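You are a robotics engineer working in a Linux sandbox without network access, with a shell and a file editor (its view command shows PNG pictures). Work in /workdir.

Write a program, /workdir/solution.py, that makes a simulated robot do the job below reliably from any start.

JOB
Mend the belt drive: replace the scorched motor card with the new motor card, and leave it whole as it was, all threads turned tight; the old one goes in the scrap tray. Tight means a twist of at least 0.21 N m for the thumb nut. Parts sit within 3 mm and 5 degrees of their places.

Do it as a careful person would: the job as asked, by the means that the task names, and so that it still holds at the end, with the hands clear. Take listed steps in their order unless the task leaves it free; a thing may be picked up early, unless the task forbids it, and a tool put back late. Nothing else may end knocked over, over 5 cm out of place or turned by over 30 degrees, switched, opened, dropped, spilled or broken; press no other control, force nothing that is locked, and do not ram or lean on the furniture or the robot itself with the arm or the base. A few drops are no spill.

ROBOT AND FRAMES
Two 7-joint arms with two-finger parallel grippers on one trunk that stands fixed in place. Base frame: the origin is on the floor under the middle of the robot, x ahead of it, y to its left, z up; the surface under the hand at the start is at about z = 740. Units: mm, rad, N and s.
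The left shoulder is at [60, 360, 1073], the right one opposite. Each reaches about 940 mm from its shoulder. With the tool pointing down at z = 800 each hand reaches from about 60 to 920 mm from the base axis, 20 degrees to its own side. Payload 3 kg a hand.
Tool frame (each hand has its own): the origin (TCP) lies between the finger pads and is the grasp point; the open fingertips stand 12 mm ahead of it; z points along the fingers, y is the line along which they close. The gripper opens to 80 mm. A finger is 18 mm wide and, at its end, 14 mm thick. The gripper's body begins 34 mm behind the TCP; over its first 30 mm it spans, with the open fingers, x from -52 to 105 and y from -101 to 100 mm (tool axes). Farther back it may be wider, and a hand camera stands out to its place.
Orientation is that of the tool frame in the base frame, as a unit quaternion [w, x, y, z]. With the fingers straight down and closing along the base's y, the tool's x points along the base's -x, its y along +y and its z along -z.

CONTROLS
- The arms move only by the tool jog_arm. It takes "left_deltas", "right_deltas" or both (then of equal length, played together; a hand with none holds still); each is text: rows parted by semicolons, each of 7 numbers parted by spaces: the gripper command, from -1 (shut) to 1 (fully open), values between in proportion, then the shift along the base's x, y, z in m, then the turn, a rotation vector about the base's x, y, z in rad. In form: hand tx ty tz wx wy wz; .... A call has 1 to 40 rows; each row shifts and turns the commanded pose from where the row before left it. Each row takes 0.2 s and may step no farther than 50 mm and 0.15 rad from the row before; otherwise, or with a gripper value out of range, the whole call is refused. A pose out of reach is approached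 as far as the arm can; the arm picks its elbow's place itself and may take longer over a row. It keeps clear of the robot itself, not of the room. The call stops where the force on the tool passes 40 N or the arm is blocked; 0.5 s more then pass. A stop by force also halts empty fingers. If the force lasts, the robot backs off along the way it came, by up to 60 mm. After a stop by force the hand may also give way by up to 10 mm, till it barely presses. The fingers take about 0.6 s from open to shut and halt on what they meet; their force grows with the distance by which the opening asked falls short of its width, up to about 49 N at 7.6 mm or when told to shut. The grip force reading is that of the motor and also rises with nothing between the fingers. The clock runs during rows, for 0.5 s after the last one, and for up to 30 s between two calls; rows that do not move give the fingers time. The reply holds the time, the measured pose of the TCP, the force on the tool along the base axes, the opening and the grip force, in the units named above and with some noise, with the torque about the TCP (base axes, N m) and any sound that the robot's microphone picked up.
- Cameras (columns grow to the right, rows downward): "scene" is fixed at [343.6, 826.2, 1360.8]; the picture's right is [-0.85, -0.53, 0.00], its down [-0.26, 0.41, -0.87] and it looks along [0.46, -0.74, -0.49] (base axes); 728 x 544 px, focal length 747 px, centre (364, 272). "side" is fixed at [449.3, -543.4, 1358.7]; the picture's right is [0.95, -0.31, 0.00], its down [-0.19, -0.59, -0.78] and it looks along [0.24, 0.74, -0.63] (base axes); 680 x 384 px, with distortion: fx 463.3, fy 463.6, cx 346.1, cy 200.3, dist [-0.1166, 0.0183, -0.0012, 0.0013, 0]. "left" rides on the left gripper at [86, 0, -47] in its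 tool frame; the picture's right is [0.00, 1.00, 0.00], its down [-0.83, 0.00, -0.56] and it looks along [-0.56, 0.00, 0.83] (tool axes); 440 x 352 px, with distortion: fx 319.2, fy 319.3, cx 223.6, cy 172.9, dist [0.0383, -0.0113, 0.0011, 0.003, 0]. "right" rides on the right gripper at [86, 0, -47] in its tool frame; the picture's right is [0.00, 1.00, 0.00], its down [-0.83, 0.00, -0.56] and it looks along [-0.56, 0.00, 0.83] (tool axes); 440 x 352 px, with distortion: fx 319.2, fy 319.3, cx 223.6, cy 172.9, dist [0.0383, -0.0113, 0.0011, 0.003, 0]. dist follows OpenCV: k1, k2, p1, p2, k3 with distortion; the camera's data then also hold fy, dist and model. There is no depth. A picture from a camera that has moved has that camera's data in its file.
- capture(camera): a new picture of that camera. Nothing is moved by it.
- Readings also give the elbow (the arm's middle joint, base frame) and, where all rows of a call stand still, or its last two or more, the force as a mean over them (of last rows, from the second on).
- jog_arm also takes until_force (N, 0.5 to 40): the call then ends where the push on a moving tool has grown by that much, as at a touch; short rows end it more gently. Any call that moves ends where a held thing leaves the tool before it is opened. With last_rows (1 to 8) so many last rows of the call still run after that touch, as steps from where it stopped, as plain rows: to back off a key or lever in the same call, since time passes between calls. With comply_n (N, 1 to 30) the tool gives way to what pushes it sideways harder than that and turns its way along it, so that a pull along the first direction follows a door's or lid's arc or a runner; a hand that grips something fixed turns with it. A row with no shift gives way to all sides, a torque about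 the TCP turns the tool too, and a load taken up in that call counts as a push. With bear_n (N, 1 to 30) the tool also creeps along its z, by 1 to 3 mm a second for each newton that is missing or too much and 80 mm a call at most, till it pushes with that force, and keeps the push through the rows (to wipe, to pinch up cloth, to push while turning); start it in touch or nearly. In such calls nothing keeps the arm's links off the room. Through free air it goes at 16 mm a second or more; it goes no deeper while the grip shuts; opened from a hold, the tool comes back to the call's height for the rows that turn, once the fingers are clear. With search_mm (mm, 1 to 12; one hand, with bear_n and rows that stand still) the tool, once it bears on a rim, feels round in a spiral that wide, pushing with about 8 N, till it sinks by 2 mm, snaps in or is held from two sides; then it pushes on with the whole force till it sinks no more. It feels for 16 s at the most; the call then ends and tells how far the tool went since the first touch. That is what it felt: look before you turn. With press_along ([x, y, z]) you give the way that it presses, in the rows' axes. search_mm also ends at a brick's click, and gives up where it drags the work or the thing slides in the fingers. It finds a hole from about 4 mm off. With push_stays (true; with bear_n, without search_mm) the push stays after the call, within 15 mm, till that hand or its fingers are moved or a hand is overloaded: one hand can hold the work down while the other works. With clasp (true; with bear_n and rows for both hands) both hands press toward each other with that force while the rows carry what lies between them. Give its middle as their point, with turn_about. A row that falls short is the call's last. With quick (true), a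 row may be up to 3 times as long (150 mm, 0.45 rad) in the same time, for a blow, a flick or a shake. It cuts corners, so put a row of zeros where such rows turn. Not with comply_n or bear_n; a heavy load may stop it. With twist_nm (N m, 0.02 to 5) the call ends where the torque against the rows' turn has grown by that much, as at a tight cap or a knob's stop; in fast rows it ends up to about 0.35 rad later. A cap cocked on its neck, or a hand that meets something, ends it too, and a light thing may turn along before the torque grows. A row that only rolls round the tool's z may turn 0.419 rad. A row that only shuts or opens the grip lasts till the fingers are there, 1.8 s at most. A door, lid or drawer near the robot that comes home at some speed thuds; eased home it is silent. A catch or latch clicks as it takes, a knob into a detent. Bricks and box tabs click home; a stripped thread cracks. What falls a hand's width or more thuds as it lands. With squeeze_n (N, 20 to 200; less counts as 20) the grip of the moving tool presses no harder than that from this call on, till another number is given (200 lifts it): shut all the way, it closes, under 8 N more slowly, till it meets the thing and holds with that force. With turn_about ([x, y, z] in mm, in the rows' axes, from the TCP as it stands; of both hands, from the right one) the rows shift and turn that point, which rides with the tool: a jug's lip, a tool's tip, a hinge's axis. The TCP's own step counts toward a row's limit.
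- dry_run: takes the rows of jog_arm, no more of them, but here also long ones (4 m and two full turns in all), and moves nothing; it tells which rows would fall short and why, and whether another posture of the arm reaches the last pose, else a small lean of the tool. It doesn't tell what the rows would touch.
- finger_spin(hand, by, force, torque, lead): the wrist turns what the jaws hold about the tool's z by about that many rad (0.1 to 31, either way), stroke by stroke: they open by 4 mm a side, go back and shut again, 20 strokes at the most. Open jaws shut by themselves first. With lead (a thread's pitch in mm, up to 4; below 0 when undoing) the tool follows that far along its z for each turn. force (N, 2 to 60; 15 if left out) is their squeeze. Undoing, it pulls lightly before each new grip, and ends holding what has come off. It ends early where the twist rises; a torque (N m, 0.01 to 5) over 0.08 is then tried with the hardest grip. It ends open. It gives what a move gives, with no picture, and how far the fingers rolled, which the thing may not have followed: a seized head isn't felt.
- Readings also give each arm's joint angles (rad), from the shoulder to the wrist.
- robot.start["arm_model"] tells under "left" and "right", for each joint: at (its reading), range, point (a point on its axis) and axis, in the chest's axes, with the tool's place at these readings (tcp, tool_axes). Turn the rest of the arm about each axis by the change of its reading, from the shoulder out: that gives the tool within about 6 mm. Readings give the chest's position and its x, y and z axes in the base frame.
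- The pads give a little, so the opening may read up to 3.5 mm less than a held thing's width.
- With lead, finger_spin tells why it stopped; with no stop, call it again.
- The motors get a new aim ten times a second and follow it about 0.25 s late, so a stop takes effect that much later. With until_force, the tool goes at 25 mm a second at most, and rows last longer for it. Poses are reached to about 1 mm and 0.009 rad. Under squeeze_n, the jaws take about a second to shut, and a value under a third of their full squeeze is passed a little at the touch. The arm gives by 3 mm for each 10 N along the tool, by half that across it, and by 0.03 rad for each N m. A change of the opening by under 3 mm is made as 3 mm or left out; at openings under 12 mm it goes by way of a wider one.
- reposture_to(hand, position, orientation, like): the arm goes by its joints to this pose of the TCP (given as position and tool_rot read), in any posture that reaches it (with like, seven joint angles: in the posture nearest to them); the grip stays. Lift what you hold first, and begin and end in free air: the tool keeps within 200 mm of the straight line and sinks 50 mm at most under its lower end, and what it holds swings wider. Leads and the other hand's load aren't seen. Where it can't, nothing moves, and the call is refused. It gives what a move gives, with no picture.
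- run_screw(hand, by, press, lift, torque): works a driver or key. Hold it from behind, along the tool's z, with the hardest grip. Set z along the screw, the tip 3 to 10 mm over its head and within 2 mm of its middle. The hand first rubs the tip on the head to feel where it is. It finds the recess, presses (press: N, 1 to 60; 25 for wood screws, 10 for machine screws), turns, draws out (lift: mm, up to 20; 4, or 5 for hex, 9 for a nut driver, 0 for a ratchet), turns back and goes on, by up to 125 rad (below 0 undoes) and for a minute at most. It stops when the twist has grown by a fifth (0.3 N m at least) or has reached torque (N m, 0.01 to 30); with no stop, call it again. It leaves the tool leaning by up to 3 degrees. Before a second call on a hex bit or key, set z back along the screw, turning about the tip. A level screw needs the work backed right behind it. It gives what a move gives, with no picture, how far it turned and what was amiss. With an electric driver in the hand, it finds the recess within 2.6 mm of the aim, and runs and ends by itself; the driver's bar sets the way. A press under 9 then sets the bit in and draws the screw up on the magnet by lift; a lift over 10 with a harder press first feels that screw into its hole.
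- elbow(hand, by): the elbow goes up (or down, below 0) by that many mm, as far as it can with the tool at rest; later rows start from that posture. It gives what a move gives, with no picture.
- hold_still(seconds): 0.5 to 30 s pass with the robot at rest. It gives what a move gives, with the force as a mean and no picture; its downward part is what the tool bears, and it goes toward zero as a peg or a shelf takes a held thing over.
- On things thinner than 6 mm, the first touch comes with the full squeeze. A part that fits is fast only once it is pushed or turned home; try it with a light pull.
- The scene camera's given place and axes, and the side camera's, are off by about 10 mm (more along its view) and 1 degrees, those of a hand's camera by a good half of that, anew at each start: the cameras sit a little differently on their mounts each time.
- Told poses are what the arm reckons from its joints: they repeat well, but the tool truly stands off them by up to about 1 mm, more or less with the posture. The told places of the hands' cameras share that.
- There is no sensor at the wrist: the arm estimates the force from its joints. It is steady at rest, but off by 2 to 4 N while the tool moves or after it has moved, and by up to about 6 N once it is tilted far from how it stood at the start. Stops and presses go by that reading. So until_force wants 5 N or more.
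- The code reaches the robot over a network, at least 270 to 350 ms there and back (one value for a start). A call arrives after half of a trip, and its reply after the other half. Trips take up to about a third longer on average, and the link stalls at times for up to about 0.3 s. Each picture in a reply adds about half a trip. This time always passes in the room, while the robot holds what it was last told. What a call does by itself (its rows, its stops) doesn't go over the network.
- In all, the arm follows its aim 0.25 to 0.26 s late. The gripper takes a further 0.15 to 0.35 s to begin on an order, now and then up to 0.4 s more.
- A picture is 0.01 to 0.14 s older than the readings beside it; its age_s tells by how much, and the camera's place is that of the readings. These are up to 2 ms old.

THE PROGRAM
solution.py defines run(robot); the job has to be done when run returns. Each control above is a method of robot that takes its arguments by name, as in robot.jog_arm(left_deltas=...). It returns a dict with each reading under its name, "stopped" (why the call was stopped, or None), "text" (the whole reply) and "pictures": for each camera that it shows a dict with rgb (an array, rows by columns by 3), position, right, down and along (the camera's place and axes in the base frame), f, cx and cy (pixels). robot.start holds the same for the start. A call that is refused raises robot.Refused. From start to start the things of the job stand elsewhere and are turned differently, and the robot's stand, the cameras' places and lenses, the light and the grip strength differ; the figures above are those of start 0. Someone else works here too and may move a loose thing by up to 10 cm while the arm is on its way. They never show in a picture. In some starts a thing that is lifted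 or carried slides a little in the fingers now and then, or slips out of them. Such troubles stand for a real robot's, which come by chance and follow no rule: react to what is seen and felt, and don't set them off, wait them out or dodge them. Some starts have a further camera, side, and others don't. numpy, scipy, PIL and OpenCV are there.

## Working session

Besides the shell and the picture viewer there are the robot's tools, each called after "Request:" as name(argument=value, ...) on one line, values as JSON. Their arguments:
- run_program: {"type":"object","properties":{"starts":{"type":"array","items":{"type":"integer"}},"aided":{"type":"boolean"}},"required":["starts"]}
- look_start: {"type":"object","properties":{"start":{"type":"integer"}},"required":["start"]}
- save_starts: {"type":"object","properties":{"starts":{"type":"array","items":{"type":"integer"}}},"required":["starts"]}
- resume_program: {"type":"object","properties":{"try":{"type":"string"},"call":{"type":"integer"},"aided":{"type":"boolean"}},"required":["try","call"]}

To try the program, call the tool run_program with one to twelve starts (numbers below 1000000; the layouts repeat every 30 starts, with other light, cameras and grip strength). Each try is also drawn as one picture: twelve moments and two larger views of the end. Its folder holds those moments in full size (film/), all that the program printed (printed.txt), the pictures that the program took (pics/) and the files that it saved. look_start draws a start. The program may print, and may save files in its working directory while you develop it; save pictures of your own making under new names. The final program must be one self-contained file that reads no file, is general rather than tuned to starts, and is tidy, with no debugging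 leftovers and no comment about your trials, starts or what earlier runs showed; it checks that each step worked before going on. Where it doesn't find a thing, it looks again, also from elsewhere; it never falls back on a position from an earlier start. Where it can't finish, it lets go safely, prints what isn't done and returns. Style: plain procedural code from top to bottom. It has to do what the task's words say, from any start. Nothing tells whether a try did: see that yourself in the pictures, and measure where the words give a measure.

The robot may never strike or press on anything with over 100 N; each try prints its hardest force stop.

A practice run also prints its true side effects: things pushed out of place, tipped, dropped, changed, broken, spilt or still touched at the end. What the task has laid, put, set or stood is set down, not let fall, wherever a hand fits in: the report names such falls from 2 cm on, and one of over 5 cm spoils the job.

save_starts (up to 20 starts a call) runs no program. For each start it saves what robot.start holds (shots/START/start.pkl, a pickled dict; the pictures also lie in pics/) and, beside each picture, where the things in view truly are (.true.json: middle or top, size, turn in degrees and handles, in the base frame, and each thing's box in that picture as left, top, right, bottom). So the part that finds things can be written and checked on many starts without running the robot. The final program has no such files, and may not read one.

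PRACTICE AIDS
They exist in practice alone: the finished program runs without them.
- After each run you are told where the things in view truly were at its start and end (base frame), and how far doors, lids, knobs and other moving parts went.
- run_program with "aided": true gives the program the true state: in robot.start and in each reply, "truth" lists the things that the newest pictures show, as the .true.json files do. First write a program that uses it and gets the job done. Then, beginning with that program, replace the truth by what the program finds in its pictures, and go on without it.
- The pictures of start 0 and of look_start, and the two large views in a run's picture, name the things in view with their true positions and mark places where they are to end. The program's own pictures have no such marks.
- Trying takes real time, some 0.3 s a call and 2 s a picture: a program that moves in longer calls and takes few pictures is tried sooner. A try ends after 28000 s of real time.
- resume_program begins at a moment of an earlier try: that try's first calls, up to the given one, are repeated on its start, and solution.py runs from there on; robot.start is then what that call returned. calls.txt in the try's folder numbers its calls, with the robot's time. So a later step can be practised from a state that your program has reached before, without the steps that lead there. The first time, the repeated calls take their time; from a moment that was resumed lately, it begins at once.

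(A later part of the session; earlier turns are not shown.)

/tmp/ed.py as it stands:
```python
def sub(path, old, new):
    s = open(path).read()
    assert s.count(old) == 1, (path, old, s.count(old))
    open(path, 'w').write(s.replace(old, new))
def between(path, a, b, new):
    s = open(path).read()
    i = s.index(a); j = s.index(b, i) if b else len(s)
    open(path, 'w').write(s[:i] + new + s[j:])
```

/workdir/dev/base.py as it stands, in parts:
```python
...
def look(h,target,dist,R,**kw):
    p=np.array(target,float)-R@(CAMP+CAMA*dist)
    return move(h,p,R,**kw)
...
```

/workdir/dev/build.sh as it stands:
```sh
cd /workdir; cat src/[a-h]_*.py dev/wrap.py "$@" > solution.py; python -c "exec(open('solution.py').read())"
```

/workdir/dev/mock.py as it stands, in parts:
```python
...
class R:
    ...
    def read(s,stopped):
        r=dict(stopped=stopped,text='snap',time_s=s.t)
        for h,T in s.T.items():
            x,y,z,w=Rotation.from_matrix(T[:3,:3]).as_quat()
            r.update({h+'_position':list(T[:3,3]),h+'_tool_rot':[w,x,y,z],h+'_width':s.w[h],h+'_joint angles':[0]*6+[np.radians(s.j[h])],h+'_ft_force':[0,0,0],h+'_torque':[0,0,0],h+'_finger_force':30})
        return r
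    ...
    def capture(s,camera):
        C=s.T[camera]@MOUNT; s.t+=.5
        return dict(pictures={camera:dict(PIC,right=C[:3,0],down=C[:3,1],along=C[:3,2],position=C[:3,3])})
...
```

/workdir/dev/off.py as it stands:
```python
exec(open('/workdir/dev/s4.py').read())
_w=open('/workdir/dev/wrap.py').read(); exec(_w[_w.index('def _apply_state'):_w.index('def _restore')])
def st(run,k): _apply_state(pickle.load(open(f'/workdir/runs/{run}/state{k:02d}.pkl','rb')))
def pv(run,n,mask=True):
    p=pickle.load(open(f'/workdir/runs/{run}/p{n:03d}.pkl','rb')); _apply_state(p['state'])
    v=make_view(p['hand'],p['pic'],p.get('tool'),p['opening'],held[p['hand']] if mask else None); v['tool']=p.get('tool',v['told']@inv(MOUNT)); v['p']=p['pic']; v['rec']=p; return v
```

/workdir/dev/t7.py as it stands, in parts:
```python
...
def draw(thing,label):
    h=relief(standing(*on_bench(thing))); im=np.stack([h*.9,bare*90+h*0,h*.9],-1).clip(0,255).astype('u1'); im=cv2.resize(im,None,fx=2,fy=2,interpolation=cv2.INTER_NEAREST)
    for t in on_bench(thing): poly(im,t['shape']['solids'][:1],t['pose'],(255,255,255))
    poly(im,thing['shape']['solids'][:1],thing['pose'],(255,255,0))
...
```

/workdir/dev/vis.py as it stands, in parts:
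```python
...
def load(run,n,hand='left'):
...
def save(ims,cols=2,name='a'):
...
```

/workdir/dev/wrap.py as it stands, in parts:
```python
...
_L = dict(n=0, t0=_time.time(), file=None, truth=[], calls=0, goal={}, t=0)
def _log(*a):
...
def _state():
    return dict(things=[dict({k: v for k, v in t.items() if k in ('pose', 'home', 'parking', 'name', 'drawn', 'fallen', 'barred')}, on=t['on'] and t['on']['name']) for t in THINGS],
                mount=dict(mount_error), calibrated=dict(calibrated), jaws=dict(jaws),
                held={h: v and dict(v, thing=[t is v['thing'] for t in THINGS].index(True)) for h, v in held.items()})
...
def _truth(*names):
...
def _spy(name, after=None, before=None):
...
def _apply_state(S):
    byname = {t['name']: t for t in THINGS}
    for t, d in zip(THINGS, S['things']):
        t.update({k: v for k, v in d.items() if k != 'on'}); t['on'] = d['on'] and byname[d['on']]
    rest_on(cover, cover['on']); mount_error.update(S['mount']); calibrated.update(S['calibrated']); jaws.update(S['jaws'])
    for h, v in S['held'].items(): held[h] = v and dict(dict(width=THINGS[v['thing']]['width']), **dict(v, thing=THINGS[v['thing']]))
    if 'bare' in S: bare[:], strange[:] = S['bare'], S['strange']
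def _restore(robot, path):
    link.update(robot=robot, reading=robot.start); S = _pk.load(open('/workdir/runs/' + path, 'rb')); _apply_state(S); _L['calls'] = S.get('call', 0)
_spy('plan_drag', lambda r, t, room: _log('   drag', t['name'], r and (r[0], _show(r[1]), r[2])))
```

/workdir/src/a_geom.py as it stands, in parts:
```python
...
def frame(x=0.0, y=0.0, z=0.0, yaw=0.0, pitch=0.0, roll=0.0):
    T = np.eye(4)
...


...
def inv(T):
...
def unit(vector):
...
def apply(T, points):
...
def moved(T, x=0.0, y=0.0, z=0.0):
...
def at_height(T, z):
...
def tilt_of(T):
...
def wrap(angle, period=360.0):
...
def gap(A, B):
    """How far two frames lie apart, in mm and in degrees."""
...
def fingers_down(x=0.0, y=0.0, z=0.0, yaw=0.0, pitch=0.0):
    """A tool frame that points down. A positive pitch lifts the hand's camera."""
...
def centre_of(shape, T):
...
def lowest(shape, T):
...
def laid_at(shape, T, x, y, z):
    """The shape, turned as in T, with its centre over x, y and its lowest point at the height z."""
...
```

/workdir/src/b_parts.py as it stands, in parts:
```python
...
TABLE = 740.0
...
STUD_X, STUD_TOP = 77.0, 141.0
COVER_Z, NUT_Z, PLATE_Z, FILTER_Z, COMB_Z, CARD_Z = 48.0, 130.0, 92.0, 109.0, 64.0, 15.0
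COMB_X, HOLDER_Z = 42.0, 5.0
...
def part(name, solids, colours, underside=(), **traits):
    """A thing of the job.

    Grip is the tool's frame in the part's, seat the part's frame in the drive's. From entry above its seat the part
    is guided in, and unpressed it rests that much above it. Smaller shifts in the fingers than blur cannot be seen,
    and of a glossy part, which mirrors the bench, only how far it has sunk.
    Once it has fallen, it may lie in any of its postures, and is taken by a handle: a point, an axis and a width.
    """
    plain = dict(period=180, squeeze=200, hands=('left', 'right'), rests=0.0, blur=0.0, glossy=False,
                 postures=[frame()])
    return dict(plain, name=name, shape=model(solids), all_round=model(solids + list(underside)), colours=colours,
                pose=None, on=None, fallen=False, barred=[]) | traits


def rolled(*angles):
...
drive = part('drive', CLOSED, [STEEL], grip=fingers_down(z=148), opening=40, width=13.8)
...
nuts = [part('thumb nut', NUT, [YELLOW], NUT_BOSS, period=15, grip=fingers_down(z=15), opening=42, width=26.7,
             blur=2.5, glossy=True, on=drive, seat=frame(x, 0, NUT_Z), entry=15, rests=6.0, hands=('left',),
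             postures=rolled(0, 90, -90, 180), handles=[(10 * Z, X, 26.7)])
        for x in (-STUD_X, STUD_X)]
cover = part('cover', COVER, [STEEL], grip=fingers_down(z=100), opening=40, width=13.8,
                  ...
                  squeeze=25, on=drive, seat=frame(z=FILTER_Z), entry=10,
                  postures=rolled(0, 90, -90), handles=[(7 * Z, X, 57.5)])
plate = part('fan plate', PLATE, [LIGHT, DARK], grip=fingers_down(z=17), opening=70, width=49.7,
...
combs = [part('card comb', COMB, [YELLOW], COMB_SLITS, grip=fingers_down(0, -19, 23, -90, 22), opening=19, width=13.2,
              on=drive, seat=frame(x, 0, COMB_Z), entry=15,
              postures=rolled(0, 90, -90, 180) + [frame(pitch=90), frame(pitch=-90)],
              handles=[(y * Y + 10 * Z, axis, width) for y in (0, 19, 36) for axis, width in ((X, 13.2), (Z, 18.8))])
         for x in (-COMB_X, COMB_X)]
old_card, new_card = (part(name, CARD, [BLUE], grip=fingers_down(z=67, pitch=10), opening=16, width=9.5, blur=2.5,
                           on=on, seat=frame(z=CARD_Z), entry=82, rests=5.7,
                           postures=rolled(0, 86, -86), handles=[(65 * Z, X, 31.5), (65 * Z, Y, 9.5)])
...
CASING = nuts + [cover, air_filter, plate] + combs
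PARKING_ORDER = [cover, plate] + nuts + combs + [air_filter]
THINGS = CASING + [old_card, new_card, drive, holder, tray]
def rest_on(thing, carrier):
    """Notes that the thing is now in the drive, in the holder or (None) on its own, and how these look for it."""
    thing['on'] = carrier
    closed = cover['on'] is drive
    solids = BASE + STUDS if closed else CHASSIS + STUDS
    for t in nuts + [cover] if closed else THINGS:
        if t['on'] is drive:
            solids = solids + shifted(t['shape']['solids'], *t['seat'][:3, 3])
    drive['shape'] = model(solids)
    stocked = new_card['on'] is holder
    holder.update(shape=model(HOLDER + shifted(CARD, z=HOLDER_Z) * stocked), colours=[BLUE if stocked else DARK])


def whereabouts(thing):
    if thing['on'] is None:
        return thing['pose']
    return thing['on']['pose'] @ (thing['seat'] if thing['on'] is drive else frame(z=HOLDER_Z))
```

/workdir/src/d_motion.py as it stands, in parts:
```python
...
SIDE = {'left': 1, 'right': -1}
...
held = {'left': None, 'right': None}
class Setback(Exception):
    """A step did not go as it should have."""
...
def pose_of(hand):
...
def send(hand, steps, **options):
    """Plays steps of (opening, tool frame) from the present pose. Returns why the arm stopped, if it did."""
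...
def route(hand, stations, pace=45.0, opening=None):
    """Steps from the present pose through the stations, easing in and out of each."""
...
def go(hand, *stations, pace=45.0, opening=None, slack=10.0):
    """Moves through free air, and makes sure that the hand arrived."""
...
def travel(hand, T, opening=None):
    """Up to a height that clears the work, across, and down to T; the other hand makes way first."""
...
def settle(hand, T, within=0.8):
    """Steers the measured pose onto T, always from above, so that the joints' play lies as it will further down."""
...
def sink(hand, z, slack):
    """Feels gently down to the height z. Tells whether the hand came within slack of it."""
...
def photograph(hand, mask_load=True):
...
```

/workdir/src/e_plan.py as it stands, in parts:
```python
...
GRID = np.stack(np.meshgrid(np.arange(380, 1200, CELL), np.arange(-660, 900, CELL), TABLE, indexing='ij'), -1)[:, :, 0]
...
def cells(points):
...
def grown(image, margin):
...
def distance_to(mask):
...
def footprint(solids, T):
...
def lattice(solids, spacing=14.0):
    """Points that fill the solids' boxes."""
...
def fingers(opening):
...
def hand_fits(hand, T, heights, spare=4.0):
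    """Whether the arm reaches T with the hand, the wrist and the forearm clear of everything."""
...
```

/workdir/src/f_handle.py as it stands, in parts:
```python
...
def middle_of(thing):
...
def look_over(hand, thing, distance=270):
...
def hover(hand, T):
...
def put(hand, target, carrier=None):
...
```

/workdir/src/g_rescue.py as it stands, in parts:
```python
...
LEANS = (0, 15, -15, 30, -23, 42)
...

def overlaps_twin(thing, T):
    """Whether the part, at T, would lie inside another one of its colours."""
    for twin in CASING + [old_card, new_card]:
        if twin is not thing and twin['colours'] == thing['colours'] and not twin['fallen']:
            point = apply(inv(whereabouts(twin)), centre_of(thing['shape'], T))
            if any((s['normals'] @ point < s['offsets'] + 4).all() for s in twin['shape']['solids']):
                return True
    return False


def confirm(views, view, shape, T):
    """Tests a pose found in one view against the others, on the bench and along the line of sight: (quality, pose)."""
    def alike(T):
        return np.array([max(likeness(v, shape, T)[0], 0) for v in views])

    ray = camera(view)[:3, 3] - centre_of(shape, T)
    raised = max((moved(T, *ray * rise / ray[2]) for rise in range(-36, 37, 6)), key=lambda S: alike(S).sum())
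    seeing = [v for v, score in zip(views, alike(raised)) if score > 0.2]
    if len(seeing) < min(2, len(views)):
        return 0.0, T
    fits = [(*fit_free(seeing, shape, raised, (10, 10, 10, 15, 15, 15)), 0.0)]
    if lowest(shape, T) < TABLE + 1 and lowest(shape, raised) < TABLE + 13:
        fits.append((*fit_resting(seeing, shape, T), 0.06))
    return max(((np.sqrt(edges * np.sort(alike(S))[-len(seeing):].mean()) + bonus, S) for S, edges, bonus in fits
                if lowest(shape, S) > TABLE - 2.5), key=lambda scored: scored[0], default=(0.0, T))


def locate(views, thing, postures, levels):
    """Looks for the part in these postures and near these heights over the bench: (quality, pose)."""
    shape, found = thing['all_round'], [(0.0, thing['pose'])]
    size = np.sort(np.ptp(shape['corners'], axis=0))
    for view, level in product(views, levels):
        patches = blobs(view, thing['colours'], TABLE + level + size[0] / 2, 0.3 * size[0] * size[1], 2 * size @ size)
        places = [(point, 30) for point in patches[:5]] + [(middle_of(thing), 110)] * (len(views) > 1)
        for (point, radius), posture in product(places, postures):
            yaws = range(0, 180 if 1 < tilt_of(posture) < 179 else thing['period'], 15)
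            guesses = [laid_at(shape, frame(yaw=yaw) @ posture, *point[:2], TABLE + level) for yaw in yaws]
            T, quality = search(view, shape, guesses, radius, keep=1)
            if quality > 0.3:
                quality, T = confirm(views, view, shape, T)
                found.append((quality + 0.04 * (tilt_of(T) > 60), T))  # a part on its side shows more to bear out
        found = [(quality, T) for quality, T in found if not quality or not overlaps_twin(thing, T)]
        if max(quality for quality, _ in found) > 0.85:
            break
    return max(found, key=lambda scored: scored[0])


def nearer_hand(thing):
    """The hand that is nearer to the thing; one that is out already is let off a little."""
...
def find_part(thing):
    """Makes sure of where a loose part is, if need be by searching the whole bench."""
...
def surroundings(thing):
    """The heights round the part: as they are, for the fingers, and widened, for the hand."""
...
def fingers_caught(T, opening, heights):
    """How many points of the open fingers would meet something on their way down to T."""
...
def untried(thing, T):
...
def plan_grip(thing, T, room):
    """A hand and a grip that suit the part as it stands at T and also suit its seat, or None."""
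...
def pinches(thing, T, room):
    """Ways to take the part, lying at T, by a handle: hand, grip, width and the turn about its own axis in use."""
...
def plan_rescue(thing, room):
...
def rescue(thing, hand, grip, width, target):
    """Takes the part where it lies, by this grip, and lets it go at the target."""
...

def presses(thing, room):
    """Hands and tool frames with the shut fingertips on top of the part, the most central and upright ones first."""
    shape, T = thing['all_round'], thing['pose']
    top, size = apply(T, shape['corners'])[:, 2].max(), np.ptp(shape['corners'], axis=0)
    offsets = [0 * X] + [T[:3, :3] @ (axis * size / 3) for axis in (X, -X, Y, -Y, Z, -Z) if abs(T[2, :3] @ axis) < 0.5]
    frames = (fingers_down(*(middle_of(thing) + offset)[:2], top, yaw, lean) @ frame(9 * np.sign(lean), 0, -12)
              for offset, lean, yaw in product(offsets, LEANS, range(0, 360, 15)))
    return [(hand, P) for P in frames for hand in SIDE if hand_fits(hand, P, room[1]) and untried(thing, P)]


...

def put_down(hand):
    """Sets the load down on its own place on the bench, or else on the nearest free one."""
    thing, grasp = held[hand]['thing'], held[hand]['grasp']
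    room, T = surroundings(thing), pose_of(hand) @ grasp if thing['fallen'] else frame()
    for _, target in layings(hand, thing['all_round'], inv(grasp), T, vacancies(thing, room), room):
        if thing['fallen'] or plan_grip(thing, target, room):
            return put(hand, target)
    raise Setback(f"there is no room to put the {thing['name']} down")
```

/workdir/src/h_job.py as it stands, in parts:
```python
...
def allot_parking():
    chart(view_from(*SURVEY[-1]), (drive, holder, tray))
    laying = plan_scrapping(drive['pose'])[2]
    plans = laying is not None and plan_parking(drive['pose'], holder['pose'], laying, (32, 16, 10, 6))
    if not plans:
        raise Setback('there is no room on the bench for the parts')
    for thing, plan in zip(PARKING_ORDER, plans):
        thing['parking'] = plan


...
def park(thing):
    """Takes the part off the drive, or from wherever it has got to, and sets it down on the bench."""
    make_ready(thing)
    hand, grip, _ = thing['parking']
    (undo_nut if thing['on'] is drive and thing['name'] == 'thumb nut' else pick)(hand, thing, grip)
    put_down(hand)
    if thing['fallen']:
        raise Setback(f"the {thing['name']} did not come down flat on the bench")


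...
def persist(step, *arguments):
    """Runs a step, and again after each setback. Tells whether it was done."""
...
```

```bash
cd /workdir; cat > /tmp/a8.py <<'EOF'
exec(open('/workdir/dev/off.py').read())
D=pickle.load(open('/workdir/runs/025_start0/hand.pkl','rb')); ims=[]
for p,T in D[:4]:
    C=np.eye(4); C[:3]=np.c_[p['right'],p['down'],p['along'],p['position']]
    def uv(P): q=apply(inv(C)@T,P); return q[:,:2]/q[:,2:]*p['f']+[p['cx'],p['cy']]
    im=np.ascontiguousarray(p['rgb'].copy())
    for x in (-52,-31,0,35,105):
        a,b=uv(np.array([[x,0,12],[x,0,-200]])); cv2.line(im,tuple(a.astype(int)),tuple(b.astype(int)),(255,0,0),1)
    for z in (12,-34,-64,-130):
        a,b=uv(np.array([[-60,0,z],[110,0,z]])); cv2.line(im,tuple(a.astype(int)),tuple(b.astype(int)),(255,255,0),1)
    ims.append(im[:460,120:640])
save(ims,2)
EOF
python /tmp/a8.py
```

```text
(no output)
```

View /workdir/v/a.png

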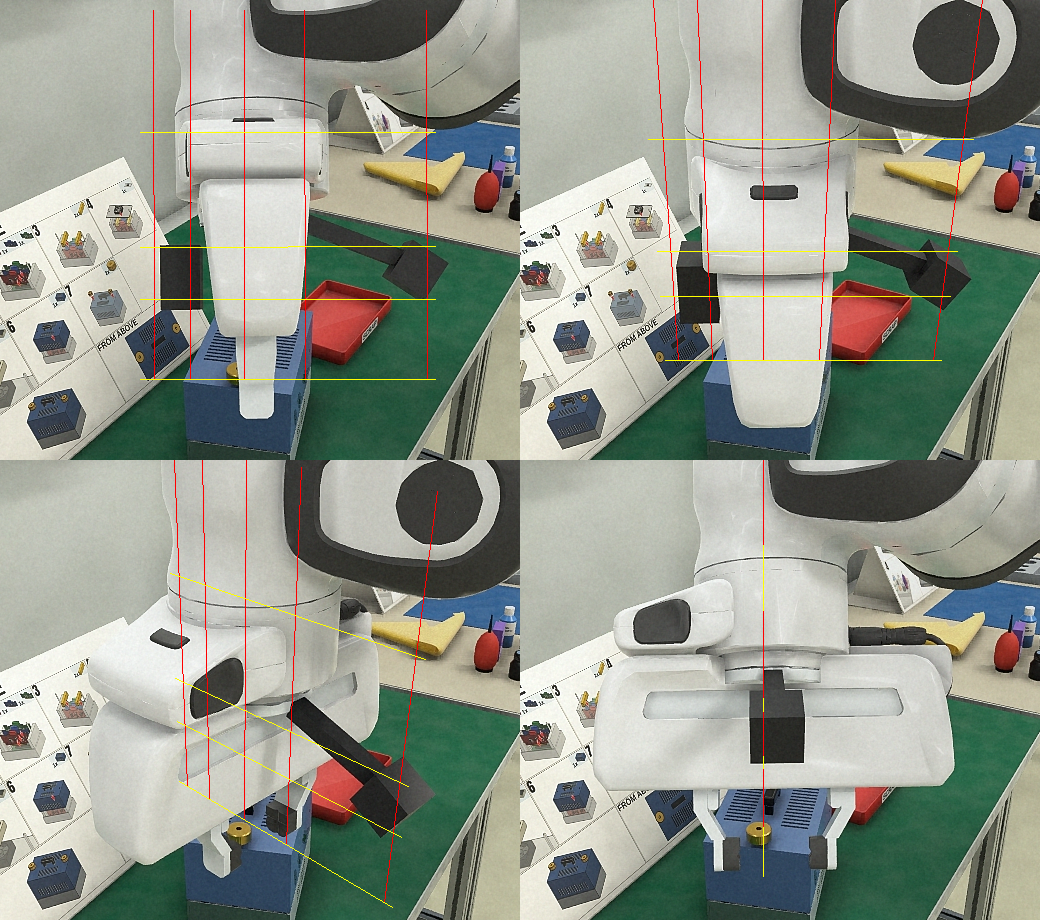

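```bash
cd /workdir; grep -n "parking'" src/*.py | cut -c1-170; cat dev/t8.py; cat dev/mock_extra.py; head -30 dev/mock.py
```

```text
src/g_rescue.py:123:    if tilt_of(T) > 2 or T[2, 3] > TABLE + 2 or 'parking' not in thing:
src/g_rescue.py:125:    for hand, grip in [thing['parking'][:2], *product(thing['hands'], grips(thing))]:
src/g_rescue.py:153:    reserved = [(t['shape']['solids'], t['parking'][2]) for t in CASING
src/g_rescue.py:156:    own, places = thing['parking'][2] if 'parking' in thing else thing['pose'], GRID[::6, ::6].reshape(-1, 3)
src/g_rescue.py:163:    own_is_free = 'parking' in thing and not room[0][footprint(thing['shape']['solids'], own)].any()
src/g_rescue.py:279:            thing['parking'] = *choice, thing['parking'][2]
src/h_job.py:114:        thing['parking'] = plan
src/h_job.py:189:    hand, grip, _ = thing['parking']
src/h_job.py:216:    hand, grip, _ = thing['parking']
src/h_job.py:224:    hand, grip, _ = nut['parking']
# Monte Carlo of displacements after planning the bench anew
exec(open('/workdir/dev/t7.py').read())
from collections import Counter
half=int(sys.argv[1]); N=int(sys.argv[2]); rng=np.random.default_rng(half+int(sys.argv[3]) if len(sys.argv)>3 else half)
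runs=sorted(set(p.split('/')[-2] for p in glob.glob('/workdir/runs/0[12]*/state01.pkl')),reverse=True); seen=set(); ims=[]; lay=[]; stats={}; n=0
for run in runs:
    s=int(run.split('start')[1])%30
    if s in seen: continue
    seen.add(s); n+=1
    if n%2!=half: continue
    st(run,1); W=plan_work_spot(); F=plan_fetch(grown(relief([(CLOSED,W)]+standing(tray)),10)); drive['pose']=W; holder['pose']=F
    plans=plan_parking(W,F,plan_scrapping(W)[2],(32,16,10,6))
    def reset():
        for t in THINGS: t['barred']=[]; t['fallen']=False
        for t,p in zip(PARKING_ORDER,plans): t['parking']=p; t['pose']=p[2]; rest_on(t,None)
        rest_on(old_card,None); rest_on(new_card,drive)
    reset(); lay.append(draw(nuts[0],run+' '+''.join(p[0][0] for p in plans)))
    for i,thing in enumerate(CASING[::-1]):
      for rep in range(N if thing is not cover else 1):
        reset()
        for t in CASING[::-1][:i]: rest_on(t,drive)
        room=surroundings(thing); free=(grown(~bare,12)==0)&(grown(room[0],8)==0); P0=thing['pose']
        for _ in range(200):
            a=rng.uniform(0,6.283); d=rng.uniform(50,100); T=moved(P0,d*np.cos(a),d*np.sin(a))@frame(yaw=rng.uniform(-10,10))
            if free[footprint(thing['shape']['solids'],T)].all(): break
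        else: continue
        thing['pose']=T; res=''; t0=time.time()
        for k in range(5):
            if plan_grip(thing,thing['pose'],room): res+='ok'; break
            if way:=plan_rescue(thing,room): thing['pose']=way[-1]; res+='r'
            elif way:=plan_drag(thing,room): thing['pose']=moved(thing['pose'],*way[2]); res+='d'; print('   drag',tl(*way[:2]),way[2].round())
            else: res+='NONE'; break
        stats.setdefault(thing['name'],[]).append(res)
        if 'd' in res or not res.endswith('ok'): print(run,thing['name'],res,sh(T),'%.1fs'%(time.time()-t0),flush=True)
        if not res.endswith('ok'): thing['pose']=T; ims.append(draw(thing,'%s %s %s'%(run[4:],thing['name'],res)))
for k,v in stats.items(): print(k,dict(Counter(v)))
import shutil
if ims: save(ims[:12],3); shutil.copy('/workdir/v/a.png',f'/workdir/v/b{half}.png')
save(lay,3); shutil.copy('/workdir/v/a.png',f'/workdir/v/c{half}.png')
def chart(view,things): pass
# kinematic mock: catches Python errors in the flow
import sys,glob,pickle,os
src=''.join(open(f).read() for f in sorted(glob.glob('/workdir/src/[a-h]_*.py'))); exec(compile(src,'src','exec'))
_w=open('/workdir/dev/wrap.py').read(); exec(_w[_w.index('def _apply_state'):_w.index('def _restore')])
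run_name=sys.argv[1] if len(sys.argv)>1 else '014_start0'
PIC=pickle.load(open(f'/workdir/runs/{run_name}/p001.pkl','rb'))['pic']
class R:
    class Refused(Exception): pass
    def __init__(s):
        s.T={h:idle_pose(h) for h in SIDE}; s.w={h:80 for h in SIDE}; s.j={h:0.0 for h in SIDE}; s.t=0; s.n=0; s.start=s.read(None)
    def read(s,stopped):
        r=dict(stopped=stopped,text='snap',time_s=s.t)
        for h,T in s.T.items():
            x,y,z,w=Rotation.from_matrix(T[:3,:3]).as_quat()
            r.update({h+'_position':list(T[:3,3]),h+'_tool_rot':[w,x,y,z],h+'_width':s.w[h],h+'_joint angles':[0]*6+[np.radians(s.j[h])],h+'_ft_force':[0,0,0],h+'_torque':[0,0,0],h+'_finger_force':30})
        return r
    def jog_arm(s,**k):
        h='left' if 'left_deltas' in k else 'right'; rows=[list(map(float,r.split())) for r in k[h+'_deltas'].split(';')]; assert len(rows)<=40
        s.n+=1; s.t+=0.9
        if k.get('until_force')==6 and sys._getframe(3).f_code.co_name=='lower': return s.read('force')
        for g,*d in rows:
            d=np.array(d); assert np.linalg.norm(d[:3])<=.0501 and abs(g)<=1,(d,g)
            roll=abs(d[3:]@s.T[h][:3,2])/max(np.linalg.norm(d[3:]),1e-9)>.999
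            assert np.linalg.norm(d[3:])<=(.419 if roll else .1501),d
            s.T[h]=moved(turned(s.T[h],np.degrees(d[3:])),*d[:3]*1000); s.j[h]+=np.degrees(d[5]); s.t+=.2
            if spare_reach(h,s.T[h])<0 and not roll: print('   out of reach',h,s.T[h][:3,3].round(),round(spare_reach(h,s.T[h])),sys._getframe(3).f_code.co_name)
            w=(g+1)*40
            if w<1 and s.w[h]>(held[h]['thing']['width'] if held[h] else -1)+.01:
                f=sys._getframe(); w=0
                while f:
```

```bash
cd /workdir; cat > /tmp/p4.py <<'EOF'
exec(open('/tmp/ed.py').read())
B='src/b_parts.py'; G='src/g_rescue.py'; H='src/h_job.py'
sub(B, "pose=None, on=None, fallen=False, barred=[]) | traits", "pose=None, on=None, place=None, hold=None, fallen=False, barred=[]) | traits")
sub(B, "    Once it has fallen, it may lie", "    Set aside, it stands at its place on the bench or at its perch on another thing; hold is the hand and grip for it.\n    Once it has fallen, it may lie")
sub(B, """             postures=rolled(0, 90, -90, 180), handles=[(10 * Z, X, 26.7)])
        for x in (-STUD_X, STUD_X)]""", """             hold=('left', fingers_down(z=15)), perch=frame(47 * np.sign(x), 0, 82),
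             postures=rolled(0, 90, -90, 180), handles=[(10 * Z, X, 26.7)])
        for x in (-STUD_X, STUD_X)]""")
sub(B, "handles=[(7 * Z, X, 57.5)])", "handles=[(y * Y + 7 * Z, X, 57.5) for y in (0, 18, -18)])")
sub(B, "on=on, seat=frame(z=CARD_Z), entry=82,", "on=on, seat=frame(z=CARD_Z), perch=frame(z=HOLDER_Z), entry=82,")
sub(B, "PARKING_ORDER = [cover, plate] + nuts + combs + [air_filter]", "PARKING_ORDER = [cover, plate, air_filter] + combs")
sub(B, "    return thing['on']['pose'] @ (thing['seat'] if thing['on'] is drive else frame(z=HOLDER_Z))", "    return whereabouts(thing['on']) @ thing['seat' if thing['on'] is drive else 'perch']")
sub(B, "is now in the drive, in the holder or (None) on its own, and how these look for it.", "is now in or on the carrier, or (None) on its own, and how drive and holder then look.")

between(G, 'def overlaps_twin(', 'def confirm(', '''def can_lie(thing, T, heights):
    """Whether the part could lie at T: over the bench, on something, and not inside another one of its colours."""
    shape, middle = thing['all_round'], centre_of(thing['shape'], T)
    for twin in CASING + [old_card, new_card]:
        if twin is not thing and twin['colours'] == thing['colours'] and not twin['fallen']:
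            point = apply(inv(whereabouts(twin)), middle)
            if any((s['normals'] @ point < s['offsets'] + 4).all() for s in twin['shape']['solids']):
                return False
    support = heights[footprint(shape['solids'], T)].max()
    return grown(bare, 16)[cells(middle)] > 0 and lowest(shape, T) < TABLE + support + 15


''')
sub(G, "    shape, found = thing['all_round'], [(0.0, thing['pose'])]\n", "    shape, heights, found = thing['all_round'], surroundings(thing)[1], [(0.0, thing['pose'])]\n")
sub(G, """                found.append((quality + 0.04 * (tilt_of(T) > 60), T))  # a part on its side shows more to bear out
        found = [(quality, T) for quality, T in found if not quality or not overlaps_twin(thing, T)]
""", """                if can_lie(thing, T, heights):
                    found.append((quality + 0.04 * (tilt_of(T) > 60), T))  # a part on its side shows more to bear out
""")
sub(G, "if tilt_of(T) > 2 or T[2, 3] > TABLE + 2 or 'parking' not in thing:", "if tilt_of(T) > 2 or not thing['hold']:")
sub(G, "[thing['parking'][:2], *product(", "[thing['hold'], *product(")
sub(G, """t['parking'][2]) for t in CASING
""", """t['place']) for t in PARKING_ORDER
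""")
sub(G, """    own, places = thing['parking'][2] if 'parking' in thing else thing['pose'], GRID[::6, ::6].reshape(-1, 3)
    cost = np.linalg.norm(places - own[:3, 3], axis=1)
""", """    own, places = thing['place'], GRID[::6, ::6].reshape(-1, 3)
    cost = np.linalg.norm(places - (thing['pose'] if own is None else own)[:3, 3], axis=1)
""")
sub(G, "own_is_free = 'parking' in thing and", "own_is_free = own is not None and")
between(G, 'def presses(', 'def put_down(', '''def pushers(thing, along):
    """Tool frames with the shut fingertips low behind the part, the most central and upright ones first."""
    middle, across = middle_of(thing), np.cross(Z, along)
    outline = apply(thing['pose'], lattice(thing['all_round']['solids'][:1], 4)) - middle
    for share, lean, turn in product((0, 0.35, -0.35, 0.7, -0.7), LEANS, range(0, 360, 90)):
        aside = share * np.abs(outline @ across).max()
        rear = (outline @ along)[np.abs(outline @ across - aside) < 18].min()
        P = fingers_down(yaw=np.degrees(np.arctan2(along[1], along[0])) + turn, pitch=lean)
        yield laid_at(fingers(0), P, *(middle + aside * across + (rear - 21) * along)[:2], TABLE + 2.5)


def plan_shove(thing, room):
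    """A hand, where its fingertips start, and a shift along the bench that pushes the part into the open."""
    T, solids = thing['pose'], thing['all_round']['solids']
    outline, own = apply(T, lattice(solids[:1], 6)), footprint(solids, T)
    free = own | ((room[0] == 0) & ((grown(~bare, 8) == 0) | (grown(own, 12) > 0)))
    space, heights = distance_to(room[0] > 45), grown(room[0], 4)
    shifts = [apply(frame(yaw=a), length * X) for length in (50, 90, 130) for a in range(0, 360, 10)]
    shifts.sort(key=lambda s: 0.3 * np.linalg.norm(s) + 0.3 * s[0] - min(space[cells(middle_of(thing) + s)], 130))
    for shift in shifts:
        if free[cells(outline + np.linspace(0, 1, 12)[:, None, None] * shift)].all():
            for P, hand in product(pushers(thing, unit(shift)), SIDE) if pinches(thing, moved(T, *shift), room) else []:
                way = (moved(P, *t * shift) for t in (0, 1, 0.5))
                if untried(thing, P) and all(hand_fits(hand, S, heights) and not fingers_caught(S, 0, heights) for S in way):
                    return hand, P, shift
    return None


def shove(thing, hand, start, shift):
    """Pushes the part along the bench with the shut fingertips."""
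    travel(hand, hover(hand, start), 0)
    settle(hand, moved(start, z=25))
    thing['fallen'] = True
    thing['barred'].append(start)
    if sink(hand, start[2, 3], 3):
        send(hand, route(hand, [moved(pose_of(hand), *shift)], 5), until_force=12)
        thing['pose'] = moved(thing['pose'], *(pose_of(hand) - start)[:2, 3])
    go(hand, moved(pose_of(hand), *-3 * unit(shift)[:2], 40), pace=15)


def make_ready(thing, may_lie=False):
    """Sees to it that a loose part is where the job can go on with it, and notes the hand and grip for it there.

    Where it may lie, a part that is found on the open bench is left alone. Tells whether it is to be taken.
    """
    if thing['on'] is cover or (thing['on'] and thing['fallen']):
        look_over(nearer_hand(drive), drive)
        thing['pose'] = whereabouts(thing)
        rest_on(thing, None)
    for _ in range(6):
        if thing['on'] is None:
            find_part(thing)
        if thing['on']:
            return True
        room, shape, T = surroundings(thing), thing['all_round'], thing['pose']
        if may_lie and lowest(shape, T) < TABLE + 2.5 and room[0][footprint(shape['solids'], T)].mean() < 3:
            return False
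        if hold := plan_grip(thing, T, room):
            thing['hold'] = hold
            return True
        if way := plan_rescue(thing, room):
            rescue(thing, *way[:4])
        elif way := lowest(shape, T) < TABLE + 3 and plan_shove(thing, room):
            shove(thing, *way)
        else:
            break
    thing.update(fallen=True, barred=[])
    raise Setback(f"the {thing['name']} cannot be taken where it lies")


''')
sub(G, '''    """Sets the load down on its own place on the bench, or else on the nearest free one."""
    thing, grasp = held[hand]['thing'], held[hand]['grasp']
''', '''    """Sets a nut down on the cover, and any other load on its own place on the bench or the nearest free one."""
    thing, grasp = held[hand]['thing'], held[hand]['grasp']
    if thing['name'] == 'thumb nut' and not thing['fallen']:
        target, here = whereabouts(cover) @ thing['perch'], pose_of(hand)
        if gap(here, target)[0] < 60:
            go(hand, moved(here, *(target - here)[:2, 3], 10), pace=15)
        put(hand, target)
        return rest_on(thing, None if thing['fallen'] else cover)
''')
sub(H, """    for thing, plan in zip(PARKING_ORDER, plans):
        thing['parking'] = plan
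""", """    for thing, (hand, grip, place) in zip(PARKING_ORDER, plans):
        thing.update(hold=(hand, grip), place=place)
""")
sub(H, '''    """Takes the part off the drive, or from wherever it has got to, and sets it down on the bench."""
    make_ready(thing)
    hand, grip, _ = thing['parking']
''', '''    """Takes the part off the drive, or from wherever it has got to, and sets it aside."""
    if not make_ready(thing, may_lie=True):
        return
    hand, grip = thing['hold']
''')
sub(H, "did not come down flat on the bench", "did not come down flat")
sub(H, "    make_ready(thing)\n    hand, grip, _ = thing['parking']", "    make_ready(thing)\n    hand, grip = thing['hold']")
sub(H, "hand, grip, _ = nut['parking']", "hand, grip = nut['hold']")
W='dev/wrap.py'
sub(W, "('pose', 'home', 'parking', 'name',", "('pose', 'home', 'hold', 'place', 'name',")
sub(W, "_spy('plan_drag', lambda r, t, room: _log('   drag',", "_spy('plan_shove', lambda r, t, room: _log('   shove',")
sub(W, "t['on'] = d['on'] and byname[d['on']]\n", "t['on'] = d['on'] and byname[d['on']]\n        if 'parking' in d: t.update(hold=d['parking'][:2], place=None if 'nut' in t['name'] else d['parking'][2])\n")
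sub('dev/t8.py', "t['parking']=p; t['pose']=p[2]; rest_on(t,None)", "t.update(hold=p[:2],place=p[2],pose=p[2]); rest_on(t,None)\n        for t in nuts: t['on']=cover")
sub('dev/t8.py', "        room=surroundings(thing); free", "        if thing['on'] is cover: thing['pose']=whereabouts(thing); thing['on']=None\n        room=surroundings(thing); free")
sub('dev/t8.py', "moved(P0,d*np.cos(a),d*np.sin(a))@", "at_height(moved(P0,d*np.cos(a),d*np.sin(a)),TABLE)@")
sub('dev/t8.py', "plan_drag", "plan_shove")
sub('dev/t8.py', "draw(nuts[0],", "draw(combs[0],")
EOF
python /tmp/p4.py; sed -n 30,80p dev/mock.py; (timeout 500 python dev/t8.py 0 3 > /tmp/t8a.txt 2>&1 &) ; timeout 500 python dev/t8.py 1 3 | tail -50; sleep 5; tail -50 /tmp/t8a.txt
```

```text
                while f:
                    if f.f_code.co_name in('grasp','stroke'): w=f.f_locals.get('width') or f.f_locals.get('nut')['width']; break
                    if f.f_code.co_name=='fetch_holder': w=31.5; break
                    f=f.f_back
                s.w[h]=max(w,0) if s.w[h]>w+5 or w else s.w[h]
            elif w>=1: s.w[h]=w
        r=s.read('twist' if 'twist_nm' in k or (k.get('until_force')==6 and sys._getframe(3).f_code.co_name=='lower') else None); r[h+'_torque']=[0,0,0.4*(s.w[h]<30)]; return r
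    def capture(s,camera):
        C=s.T[camera]@MOUNT; s.t+=.5
        return dict(pictures={camera:dict(PIC,right=C[:3,0],down=C[:3,1],along=C[:3,2],position=C[:3,3])})
    def hold_still(s,seconds): s.t+=seconds+.4; return s.read(None)
def survey():
    _apply_state(pickle.load(open(f'/workdir/runs/{run_name}/state01.pkl','rb'))); calibrated.update(left=True,right=True)
def search(view,shape,guesses,radius,keep=3): return guesses[0],0.9
_fit=fit
def fit(views,shape,place,sigma,reaches=(1,),x=None):
    _fit(views,shape,place,sigma,reaches[-1:],x); return (np.zeros(len(sigma)) if x is None else x),0.9
_lk=likeness
def likeness(view,shape,T): _lk(view,shape,T); return 0.8,1.0
_p=persist
def persist(step,*a):
    r=link['robot']; print('%5.0f %4d'%(r.t,r.n),step.__name__,a[0]['name'] if a and isinstance(a[0],dict) else ''); return _p(step,*a)
if len(sys.argv)>2: exec(open(sys.argv[2]).read())
r=R(); run(r); print('end',r.t,r.n)
022_start58 thumb nut NONE (719.4 77.7 740.0|-89 0 0) 9.6s
022_start58 thumb nut NONE (643.4 -42.6 740.0|-88 0 0) 12.7s
022_start58 thumb nut NONE (718.1 7.5 740.0|-87 0 0) 4.5s
022_start58 thumb nut NONE (646.8 196.2 740.0|-91 0 0) 15.4s
022_start58 thumb nut NONE (717.3 106.9 740.0|-93 0 0) 8.6s
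   drag l lean 23(low) hd -90 z 757 [130.   0.   0.]
022_start58 thumb nut drok (618.9 203.4 740.0|-89 0 0) 13.5s
022_start56 thumb nut NONE (663.5 -3.1 740.0|-92 0 0) 16.7s
022_start56 thumb nut NONE (658.1 -22.7 740.0|-85 0 0) 16.5s
022_start56 thumb nut NONE (658.3 -10.4 740.0|-84 0 0) 17.2s
022_start56 thumb nut NONE (669.2 247.6 740.0|-84 0 0) 24.7s
022_start56 thumb nut NONE (700.6 242.3 740.0|-84 0 0) 26.1s
022_start56 thumb nut NONE (764.7 126.9 740.0|-97 0 0) 10.0s
022_start49 thumb nut NONE (623.9 -96.1 740.0|-100 0 0) 22.6s
022_start49 thumb nut NONE (629.9 -80.0 740.0|-81 0 0) 22.9s
   drag r lean 23(low) hd 70 z 757 [ 47. -17.   0.]
022_start49 thumb nut drok (587.6 -92.9 740.0|-83 0 0) 17.6s
022_start49 thumb nut NONE (669.2 161.0 740.0|-100 0 0) 30.0s
022_start49 thumb nut NONE (633.8 159.8 740.0|-93 0 0) 27.1s
   drag l lean 23(low) hd -90 z 757 [90.  0.  0.]
022_start49 thumb nut drok (625.8 169.5 740.0|-89 0 0) 27.5s
022_start57 thumb nut NONE (717.0 -11.9 740.0|-85 0 0) 12.8s
   drag r lean 23(low) hd 80 z 757 [ 89. -16.   0.]
022_start57 thumb nut drok (582.7 -62.1 740.0|-97 0 0) 11.6s
022_start57 thumb nut NONE (713.0 103.6 740.0|-90 0 0) 11.9s
   drag l lean 23(low) hd -70 z 757 [47. 17.  0.]
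022_start57 thumb nut drok (584.6 187.7 740.0|-95 0 0) 11.1s
022_start55 thumb nut NONE (715.3 -16.6 740.0|-84 0 0) 15.5s
022_start55 thumb nut NONE (582.5 -84.6 740.0|-98 0 0) 15.4s
   drag l lean 23(low) hd -100 z 757 [-49.   9.   0.]
022_start55 thumb nut drok (635.1 171.0 740.0|-86 0 0) 24.6s
   drag l lean 23(low) hd -120 z 757 [-78.  45.   0.]
022_start55 thumb nut dok (657.1 179.9 740.0|-87 0 0) 13.8s
   drag l lean 23(low) hd -90 z 757 [130.   0.   0.]
022_start55 thumb nut drok (650.2 164.5 740.0|-84 0 0) 26.9s
   drag l lean 23(low) hd -90 z 757 [ 0. 50.  0.]
022_start48 card comb dok (608.0 429.0 740.0|-81 0 0) 1.4s
022_start48 thumb nut NONE (692.4 -79.7 740.0|-90 0 0) 31.7s
022_start48 thumb nut NONE (634.7 -78.7 740.0|-80 0 0) 26.8s
022_start48 thumb nut NONE (716.3 -38.9 740.0|-98 0 0) 23.0s
   drag l lean 23(low) hd -100 z 757 [-89.  16.   0.]
022_start48 thumb nut drok (668.6 168.2 740.0|-95 0 0) 26.8s
022_start48 thumb nut NONE (729.0 108.3 740.0|-84 0 0) 18.6s
   drag l lean 23(low) hd -100 z 757 [-49.   9.   0.]
022_start48 thumb nut drok (633.5 175.6 740.0|-85 0 0) 22.8s
022_start44 card comb NONE (895.8 487.0 740.0|-4 0 0) 9.7s
022_start44 thumb nut NONE (692.3 -96.2 740.0|-99 0 0) 12.9s
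022_start44 thumb nut NONE (640.1 -99.9 740.0|-87 0 0) 13.6s
022_start44 thumb nut NONE (726.3 -99.8 740.0|-97 0 0) 10.3s
   drag l lean 23(low) hd -70 z 757 [47. 17.  0.]
022_start44 thumb nut drok (652.3 153.2 740.0|-100 0 0) 19.0s
022_start44 thumb nut NONE (639.4 133.6 740.0|-98 0 0) 12.2s
```

```bash
cd /workdir; pkill -f t8.py; grep "STEP [456] " runs/022_start55/log.txt; cat > dev/e13.py <<'EOF'
def _run(robot):
    _restore(robot, '022_start55/state05.pkl')
    _send = send
    def spy(hand, steps, **k):
        r = _send(hand, steps, **k)
        if held[hand]:
            photograph(hand); _truth('chassis', 'cover', 'nut')
            _pk.dump(robot.r.capture(camera='scene')['pictures']['scene']['rgb'], open('scene%d.pkl' % _L['n'], 'wb'))
        return r
    globals()['send'] = spy
    W = drive['pose']
    persist(carry_drive, moved(W, 0, -80))
    persist(carry_drive, moved(W, 60, -80))
    _truth()
EOF
sh dev/build.sh dev/e13.py
```

```text
==== STEP 4 park thumb nut t=122 call=54
==== STEP 5 park thumb nut t=220 call=82
==== STEP 6 park cover t=320 call=111
```

Request:
resume_program(try="022_start55", call=82, aided=true)

```text
start 55: the program ran to its end; ended at 301 s after 53 calls; force stops 0; side effects: none; picture: runs/026_start55/film.png
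truly, at the start (base frame, mm): drive chassis middle [729.0, 76.0, 810.0], turned -55.0 degrees; drive cover middle [729.0, 76.0, 842.0], turned -55.0 degrees; motor card middle [829.0, 305.0, 781.0], turned -73.0 degrees; thumb nut middle [685.0, 139.0, 878.0], turned -55.0 degrees; thumb nut middle [773.0, 12.0, 878.0], turned -55.0 degrees; scrap top [765.0, -191.0, 744.0], turned -55.0 degrees; scrap tray middle [765.0, -191.0, 752.0], turned -55.0 degrees; card holder middle [829.0, 305.0, 752.0], turned -73.0 degrees
truly, at the end (base frame, mm): drive chassis middle [684.0, -40.0, 810.0], turned -90.0 degrees; drive cover middle [684.0, -40.0, 842.0], turned -90.0 degrees; motor card middle [801.0, 304.0, 781.0], turned -73.0 degrees; thumb nut middle [632.0, 482.0, 748.0], turned -45.0 degrees; thumb nut middle [684.0, -117.0, 878.0], turned -91.0 degrees; scrap top [790.0, -215.0, 744.0], turned -57.0 degrees; scrap tray middle [790.0, -215.0, 752.0], turned -57.0 degrees; leaflet middle [1003.0, 152.0, 873.0], turned -86.0 degrees; loupe middle [610.0, -680.0, 767.0], turned -90.0 degrees; card holder middle [802.0, 303.0, 752.0], turned -73.0 degrees; swab tube middle [618.0, -750.0, 782.0], turned -90.0 degrees
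sim 300 real 570 calls 125 pics 16
```

```bash
cd /workdir; grep -v "PIC\|travel" runs/026_start55/log.txt | cut -c1-190 | sed -n '8,60p'
```

```text
#90 236/395 l spy<set_jaws<grasp [623.3, 40.6, 888.4] y-90 l0 e 1.2 0.2 0.1|0.0 0.0 0.0 F 4 0 -1 Tz 0.13 w 13.9 43.0 j28 30 2 -60 
   took drive (622.3 40.7 740.0|-89.6 0.0 0.0) [0.08 0.   0.4  0.   0.24 0.  ]
#91 238/404 l spy<go<carry_drive [621.3, 39.9, 888.9] y-90 l0 e -2.0 -0.7 -10.5|0.2 -0.0 -0.2 F 6 -5 -16 Tz -0.09 w 13.9 43.2 j28 29 2 -60 
     TRUE drive chassis [622.0, 40.0, 811.0] -90.0 0 [740.0, 881.0]
     TRUE drive cover [622.0, 40.0, 843.0] -90.0 0 [788.0, 897.0]
     TRUE thumb nut [632.0, 482.0, 748.0] -45.0 0 [740.0, 757.0]
     TRUE thumb nut [621.0, -37.0, 879.0] -90.0 0 [870.0, 887.0]
#93 241/417 l spy<go<carry_drive [621.7, 40.9, 909.4] y-90 l0 e 0.4 1.0 10.0|0.2 0.2 0.3 F 1 -1 -27 Tz -0.03 w 13.9 42.8 j28 28 2 -60 
     TRUE drive chassis [622.0, 41.0, 828.0] -90.0 1 [756.0, 901.0]
     TRUE drive cover [622.0, 41.0, 861.0] -90.0 0 [807.0, 916.0]
     TRUE thumb nut [632.0, 482.0, 748.0] -45.0 0 [740.0, 757.0]
     TRUE thumb nut [622.0, -35.0, 898.0] -90.0 1 [889.0, 906.0]
#95 246/436 l spy<go<carry_drive [622.7, -39.7, 897.3] y-90 l0 e -0.5 -0.3 0.9|-0.2 -0.0 -0.1 F -1 1 -29 Tz -0.06 w 13.9 43.1 j32 36 3 -53 
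     TRUE drive chassis [623.0, -40.0, 817.0] -90.0 1 [745.0, 890.0]
     TRUE drive cover [623.0, -39.0, 851.0] -90.0 0 [796.0, 905.0]
     TRUE thumb nut [632.0, 482.0, 748.0] -45.0 0 [740.0, 757.0]
     TRUE thumb nut [624.0, -115.0, 887.0] -89.0 1 [878.0, 896.0]
#97 251/454 l spy<feel<set_drive_down [623.7, -41.2, 890.2] y-90 l1 e 1.0 -1.5 24.9|-0.3 -0.2 0.1 F 3 -3 -22 Tz 0.01 w 13.9 42.7 j32 36 4 -53 ['stopped in row 12 (left hand): FORCE, as far a
     TRUE drive chassis [624.0, -41.0, 811.0] -90.0 0 [740.0, 882.0]
     TRUE drive cover [624.0, -41.0, 844.0] -90.0 1 [789.0, 899.0]
     TRUE thumb nut [632.0, 482.0, 748.0] -45.0 0 [740.0, 757.0]
     TRUE thumb nut [624.0, -118.0, 879.0] -89.0 0 [871.0, 888.0]
#99 255/468 l spy<set_jaws<let_go [622.7, -40.6, 887.0] y-90 l0 e -1.0 0.6 -3.2|0.3 0.0 0.0 F 1 0 2 Tz 0.06 w 39.8 0.1 j32 37 4 -53 
     TRUE drive chassis [624.0, -41.0, 810.0] -90.0 0 [740.0, 881.0]
     TRUE drive cover [624.0, -41.0, 842.0] -90.0 0 [788.0, 896.0]
     TRUE thumb nut [632.0, 482.0, 748.0] -45.0 0 [740.0, 757.0]
     TRUE thumb nut [624.0, -118.0, 878.0] -90.0 0 [870.0, 887.0]
#101 257/473 l spy<go<let_go [622.7, -38.8, 926.3] y-90 l0 e 0.0 1.8 -0.7|-0.2 -0.0 -0.0 F -0 -1 1 Tz 0.0 w 39.8 0.0 j32 33 4 -53 
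   recognise drive True (623.5 -41.2 740.0|-89.4 0.0 0.0) edge 0.95 like 0.77 share 1.00
     TRUE drive chassis [624.0, -41.0, 810.0] -90.0 0 [740.0, 881.0]
==== STEP 1 carry_drive  t=262 call=104
   recognise drive True (623.4 -41.2 740.0|-89.3 0.0 0.0) edge 0.96 like 0.79 share 0.73
     TRUE drive chassis [624.0, -41.0, 810.0] -90.0 0 [740.0, 881.0]
#107 268/483 l spy<go<descend [623.3, -40.9, 948.2] y-89 l0 e -0.1 0.3 0.2|0.0 0.0 0.2 F -1 -1 1 Tz 0.08 w 39.8 0.1 j33 32 3 -52 
#108 270/485 l spy<go<settle [623.3, -41.2, 909.6] y-89 l0 e -0.1 0.0 -0.4|0.1 -0.1 0.2 F -1 -1 2 Tz 0.18 w 39.8 0.1 j33 35 3 -52 
#109 273/489 l spy<feel<sink [623.4, -41.3, 888.1] y-89 l0 e 0.1 -0.1 0.1|0.0 -0.0 -0.0 F 1 -0 3 Tz 0.23 w 39.8 0.1 j32 37 3 -52 
   close-up drive 0.91 0.45
#111 276/495 l spy<set_jaws<grasp [623.8, -41.2, 888.2] y-89 l0 e 0.4 0.1 0.1|-0.4 0.2 -0.2 F 2 -1 3 Tz 0.11 w 13.9 43.3 j32 37 4 -53 
   took drive (623.4 -41.2 740.0|-89.3 0.0 0.0) [-0.    0.    0.2   0.    0.32  0.  ]
#112 277/503 l spy<go<carry_drive [623.0, -41.3, 888.6] y-89 l0 e -0.8 -0.1 -10.6|0.1 0.1 0.2 F 7 -5 -15 Tz 0.19 w 13.9 42.7 j32 37 4 -52 
     TRUE drive chassis [624.0, -41.0, 811.0] -90.0 0 [740.0, 881.0]
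     TRUE drive cover [623.0, -41.0, 842.0] -89.0 0 [788.0, 897.0]
     TRUE thumb nut [632.0, 482.0, 748.0] -45.0 0 [740.0, 757.0]
     TRUE thumb nut [624.0, -118.0, 879.0] -90.0 0 [870.0, 887.0]
#114 281/517 l spy<go<carry_drive [622.8, -40.9, 908.4] y-89 l0 e -0.2 0.4 9.2|0.2 0.0 -0.0 F 2 -1 -26 Tz -0.09 w 13.9 43.0 j32 35 4 -52 
     TRUE drive chassis [623.0, -41.0, 828.0] -89.0 1 [756.0, 900.0]
     TRUE drive cover [623.0, -40.0, 861.0] -89.0 0 [806.0, 916.0]
     TRUE thumb nut [632.0, 482.0, 748.0] -45.0 0 [740.0, 757.0]
     TRUE thumb nut [624.0, -117.0, 897.0] -90.0 1 [888.0, 905.0]
#116 284/534 l spy<go<carry_drive [683.1, -39.2, 893.6] y-89 l0 e -0.1 0.2 -2.6|-0.0 0.2 0.3 F -1 0 -27 Tz 0.03 w 13.9 42.9 j30 45 3 -55 
     TRUE drive chassis [684.0, -39.0, 814.0] -90.0 1 [742.0, 886.0]
     TRUE drive cover [684.0, -39.0, 847.0] -90.0 0 [792.0, 902.0]
     TRUE thumb nut [632.0, 482.0, 748.0] -45.0 0 [740.0, 757.0]
```

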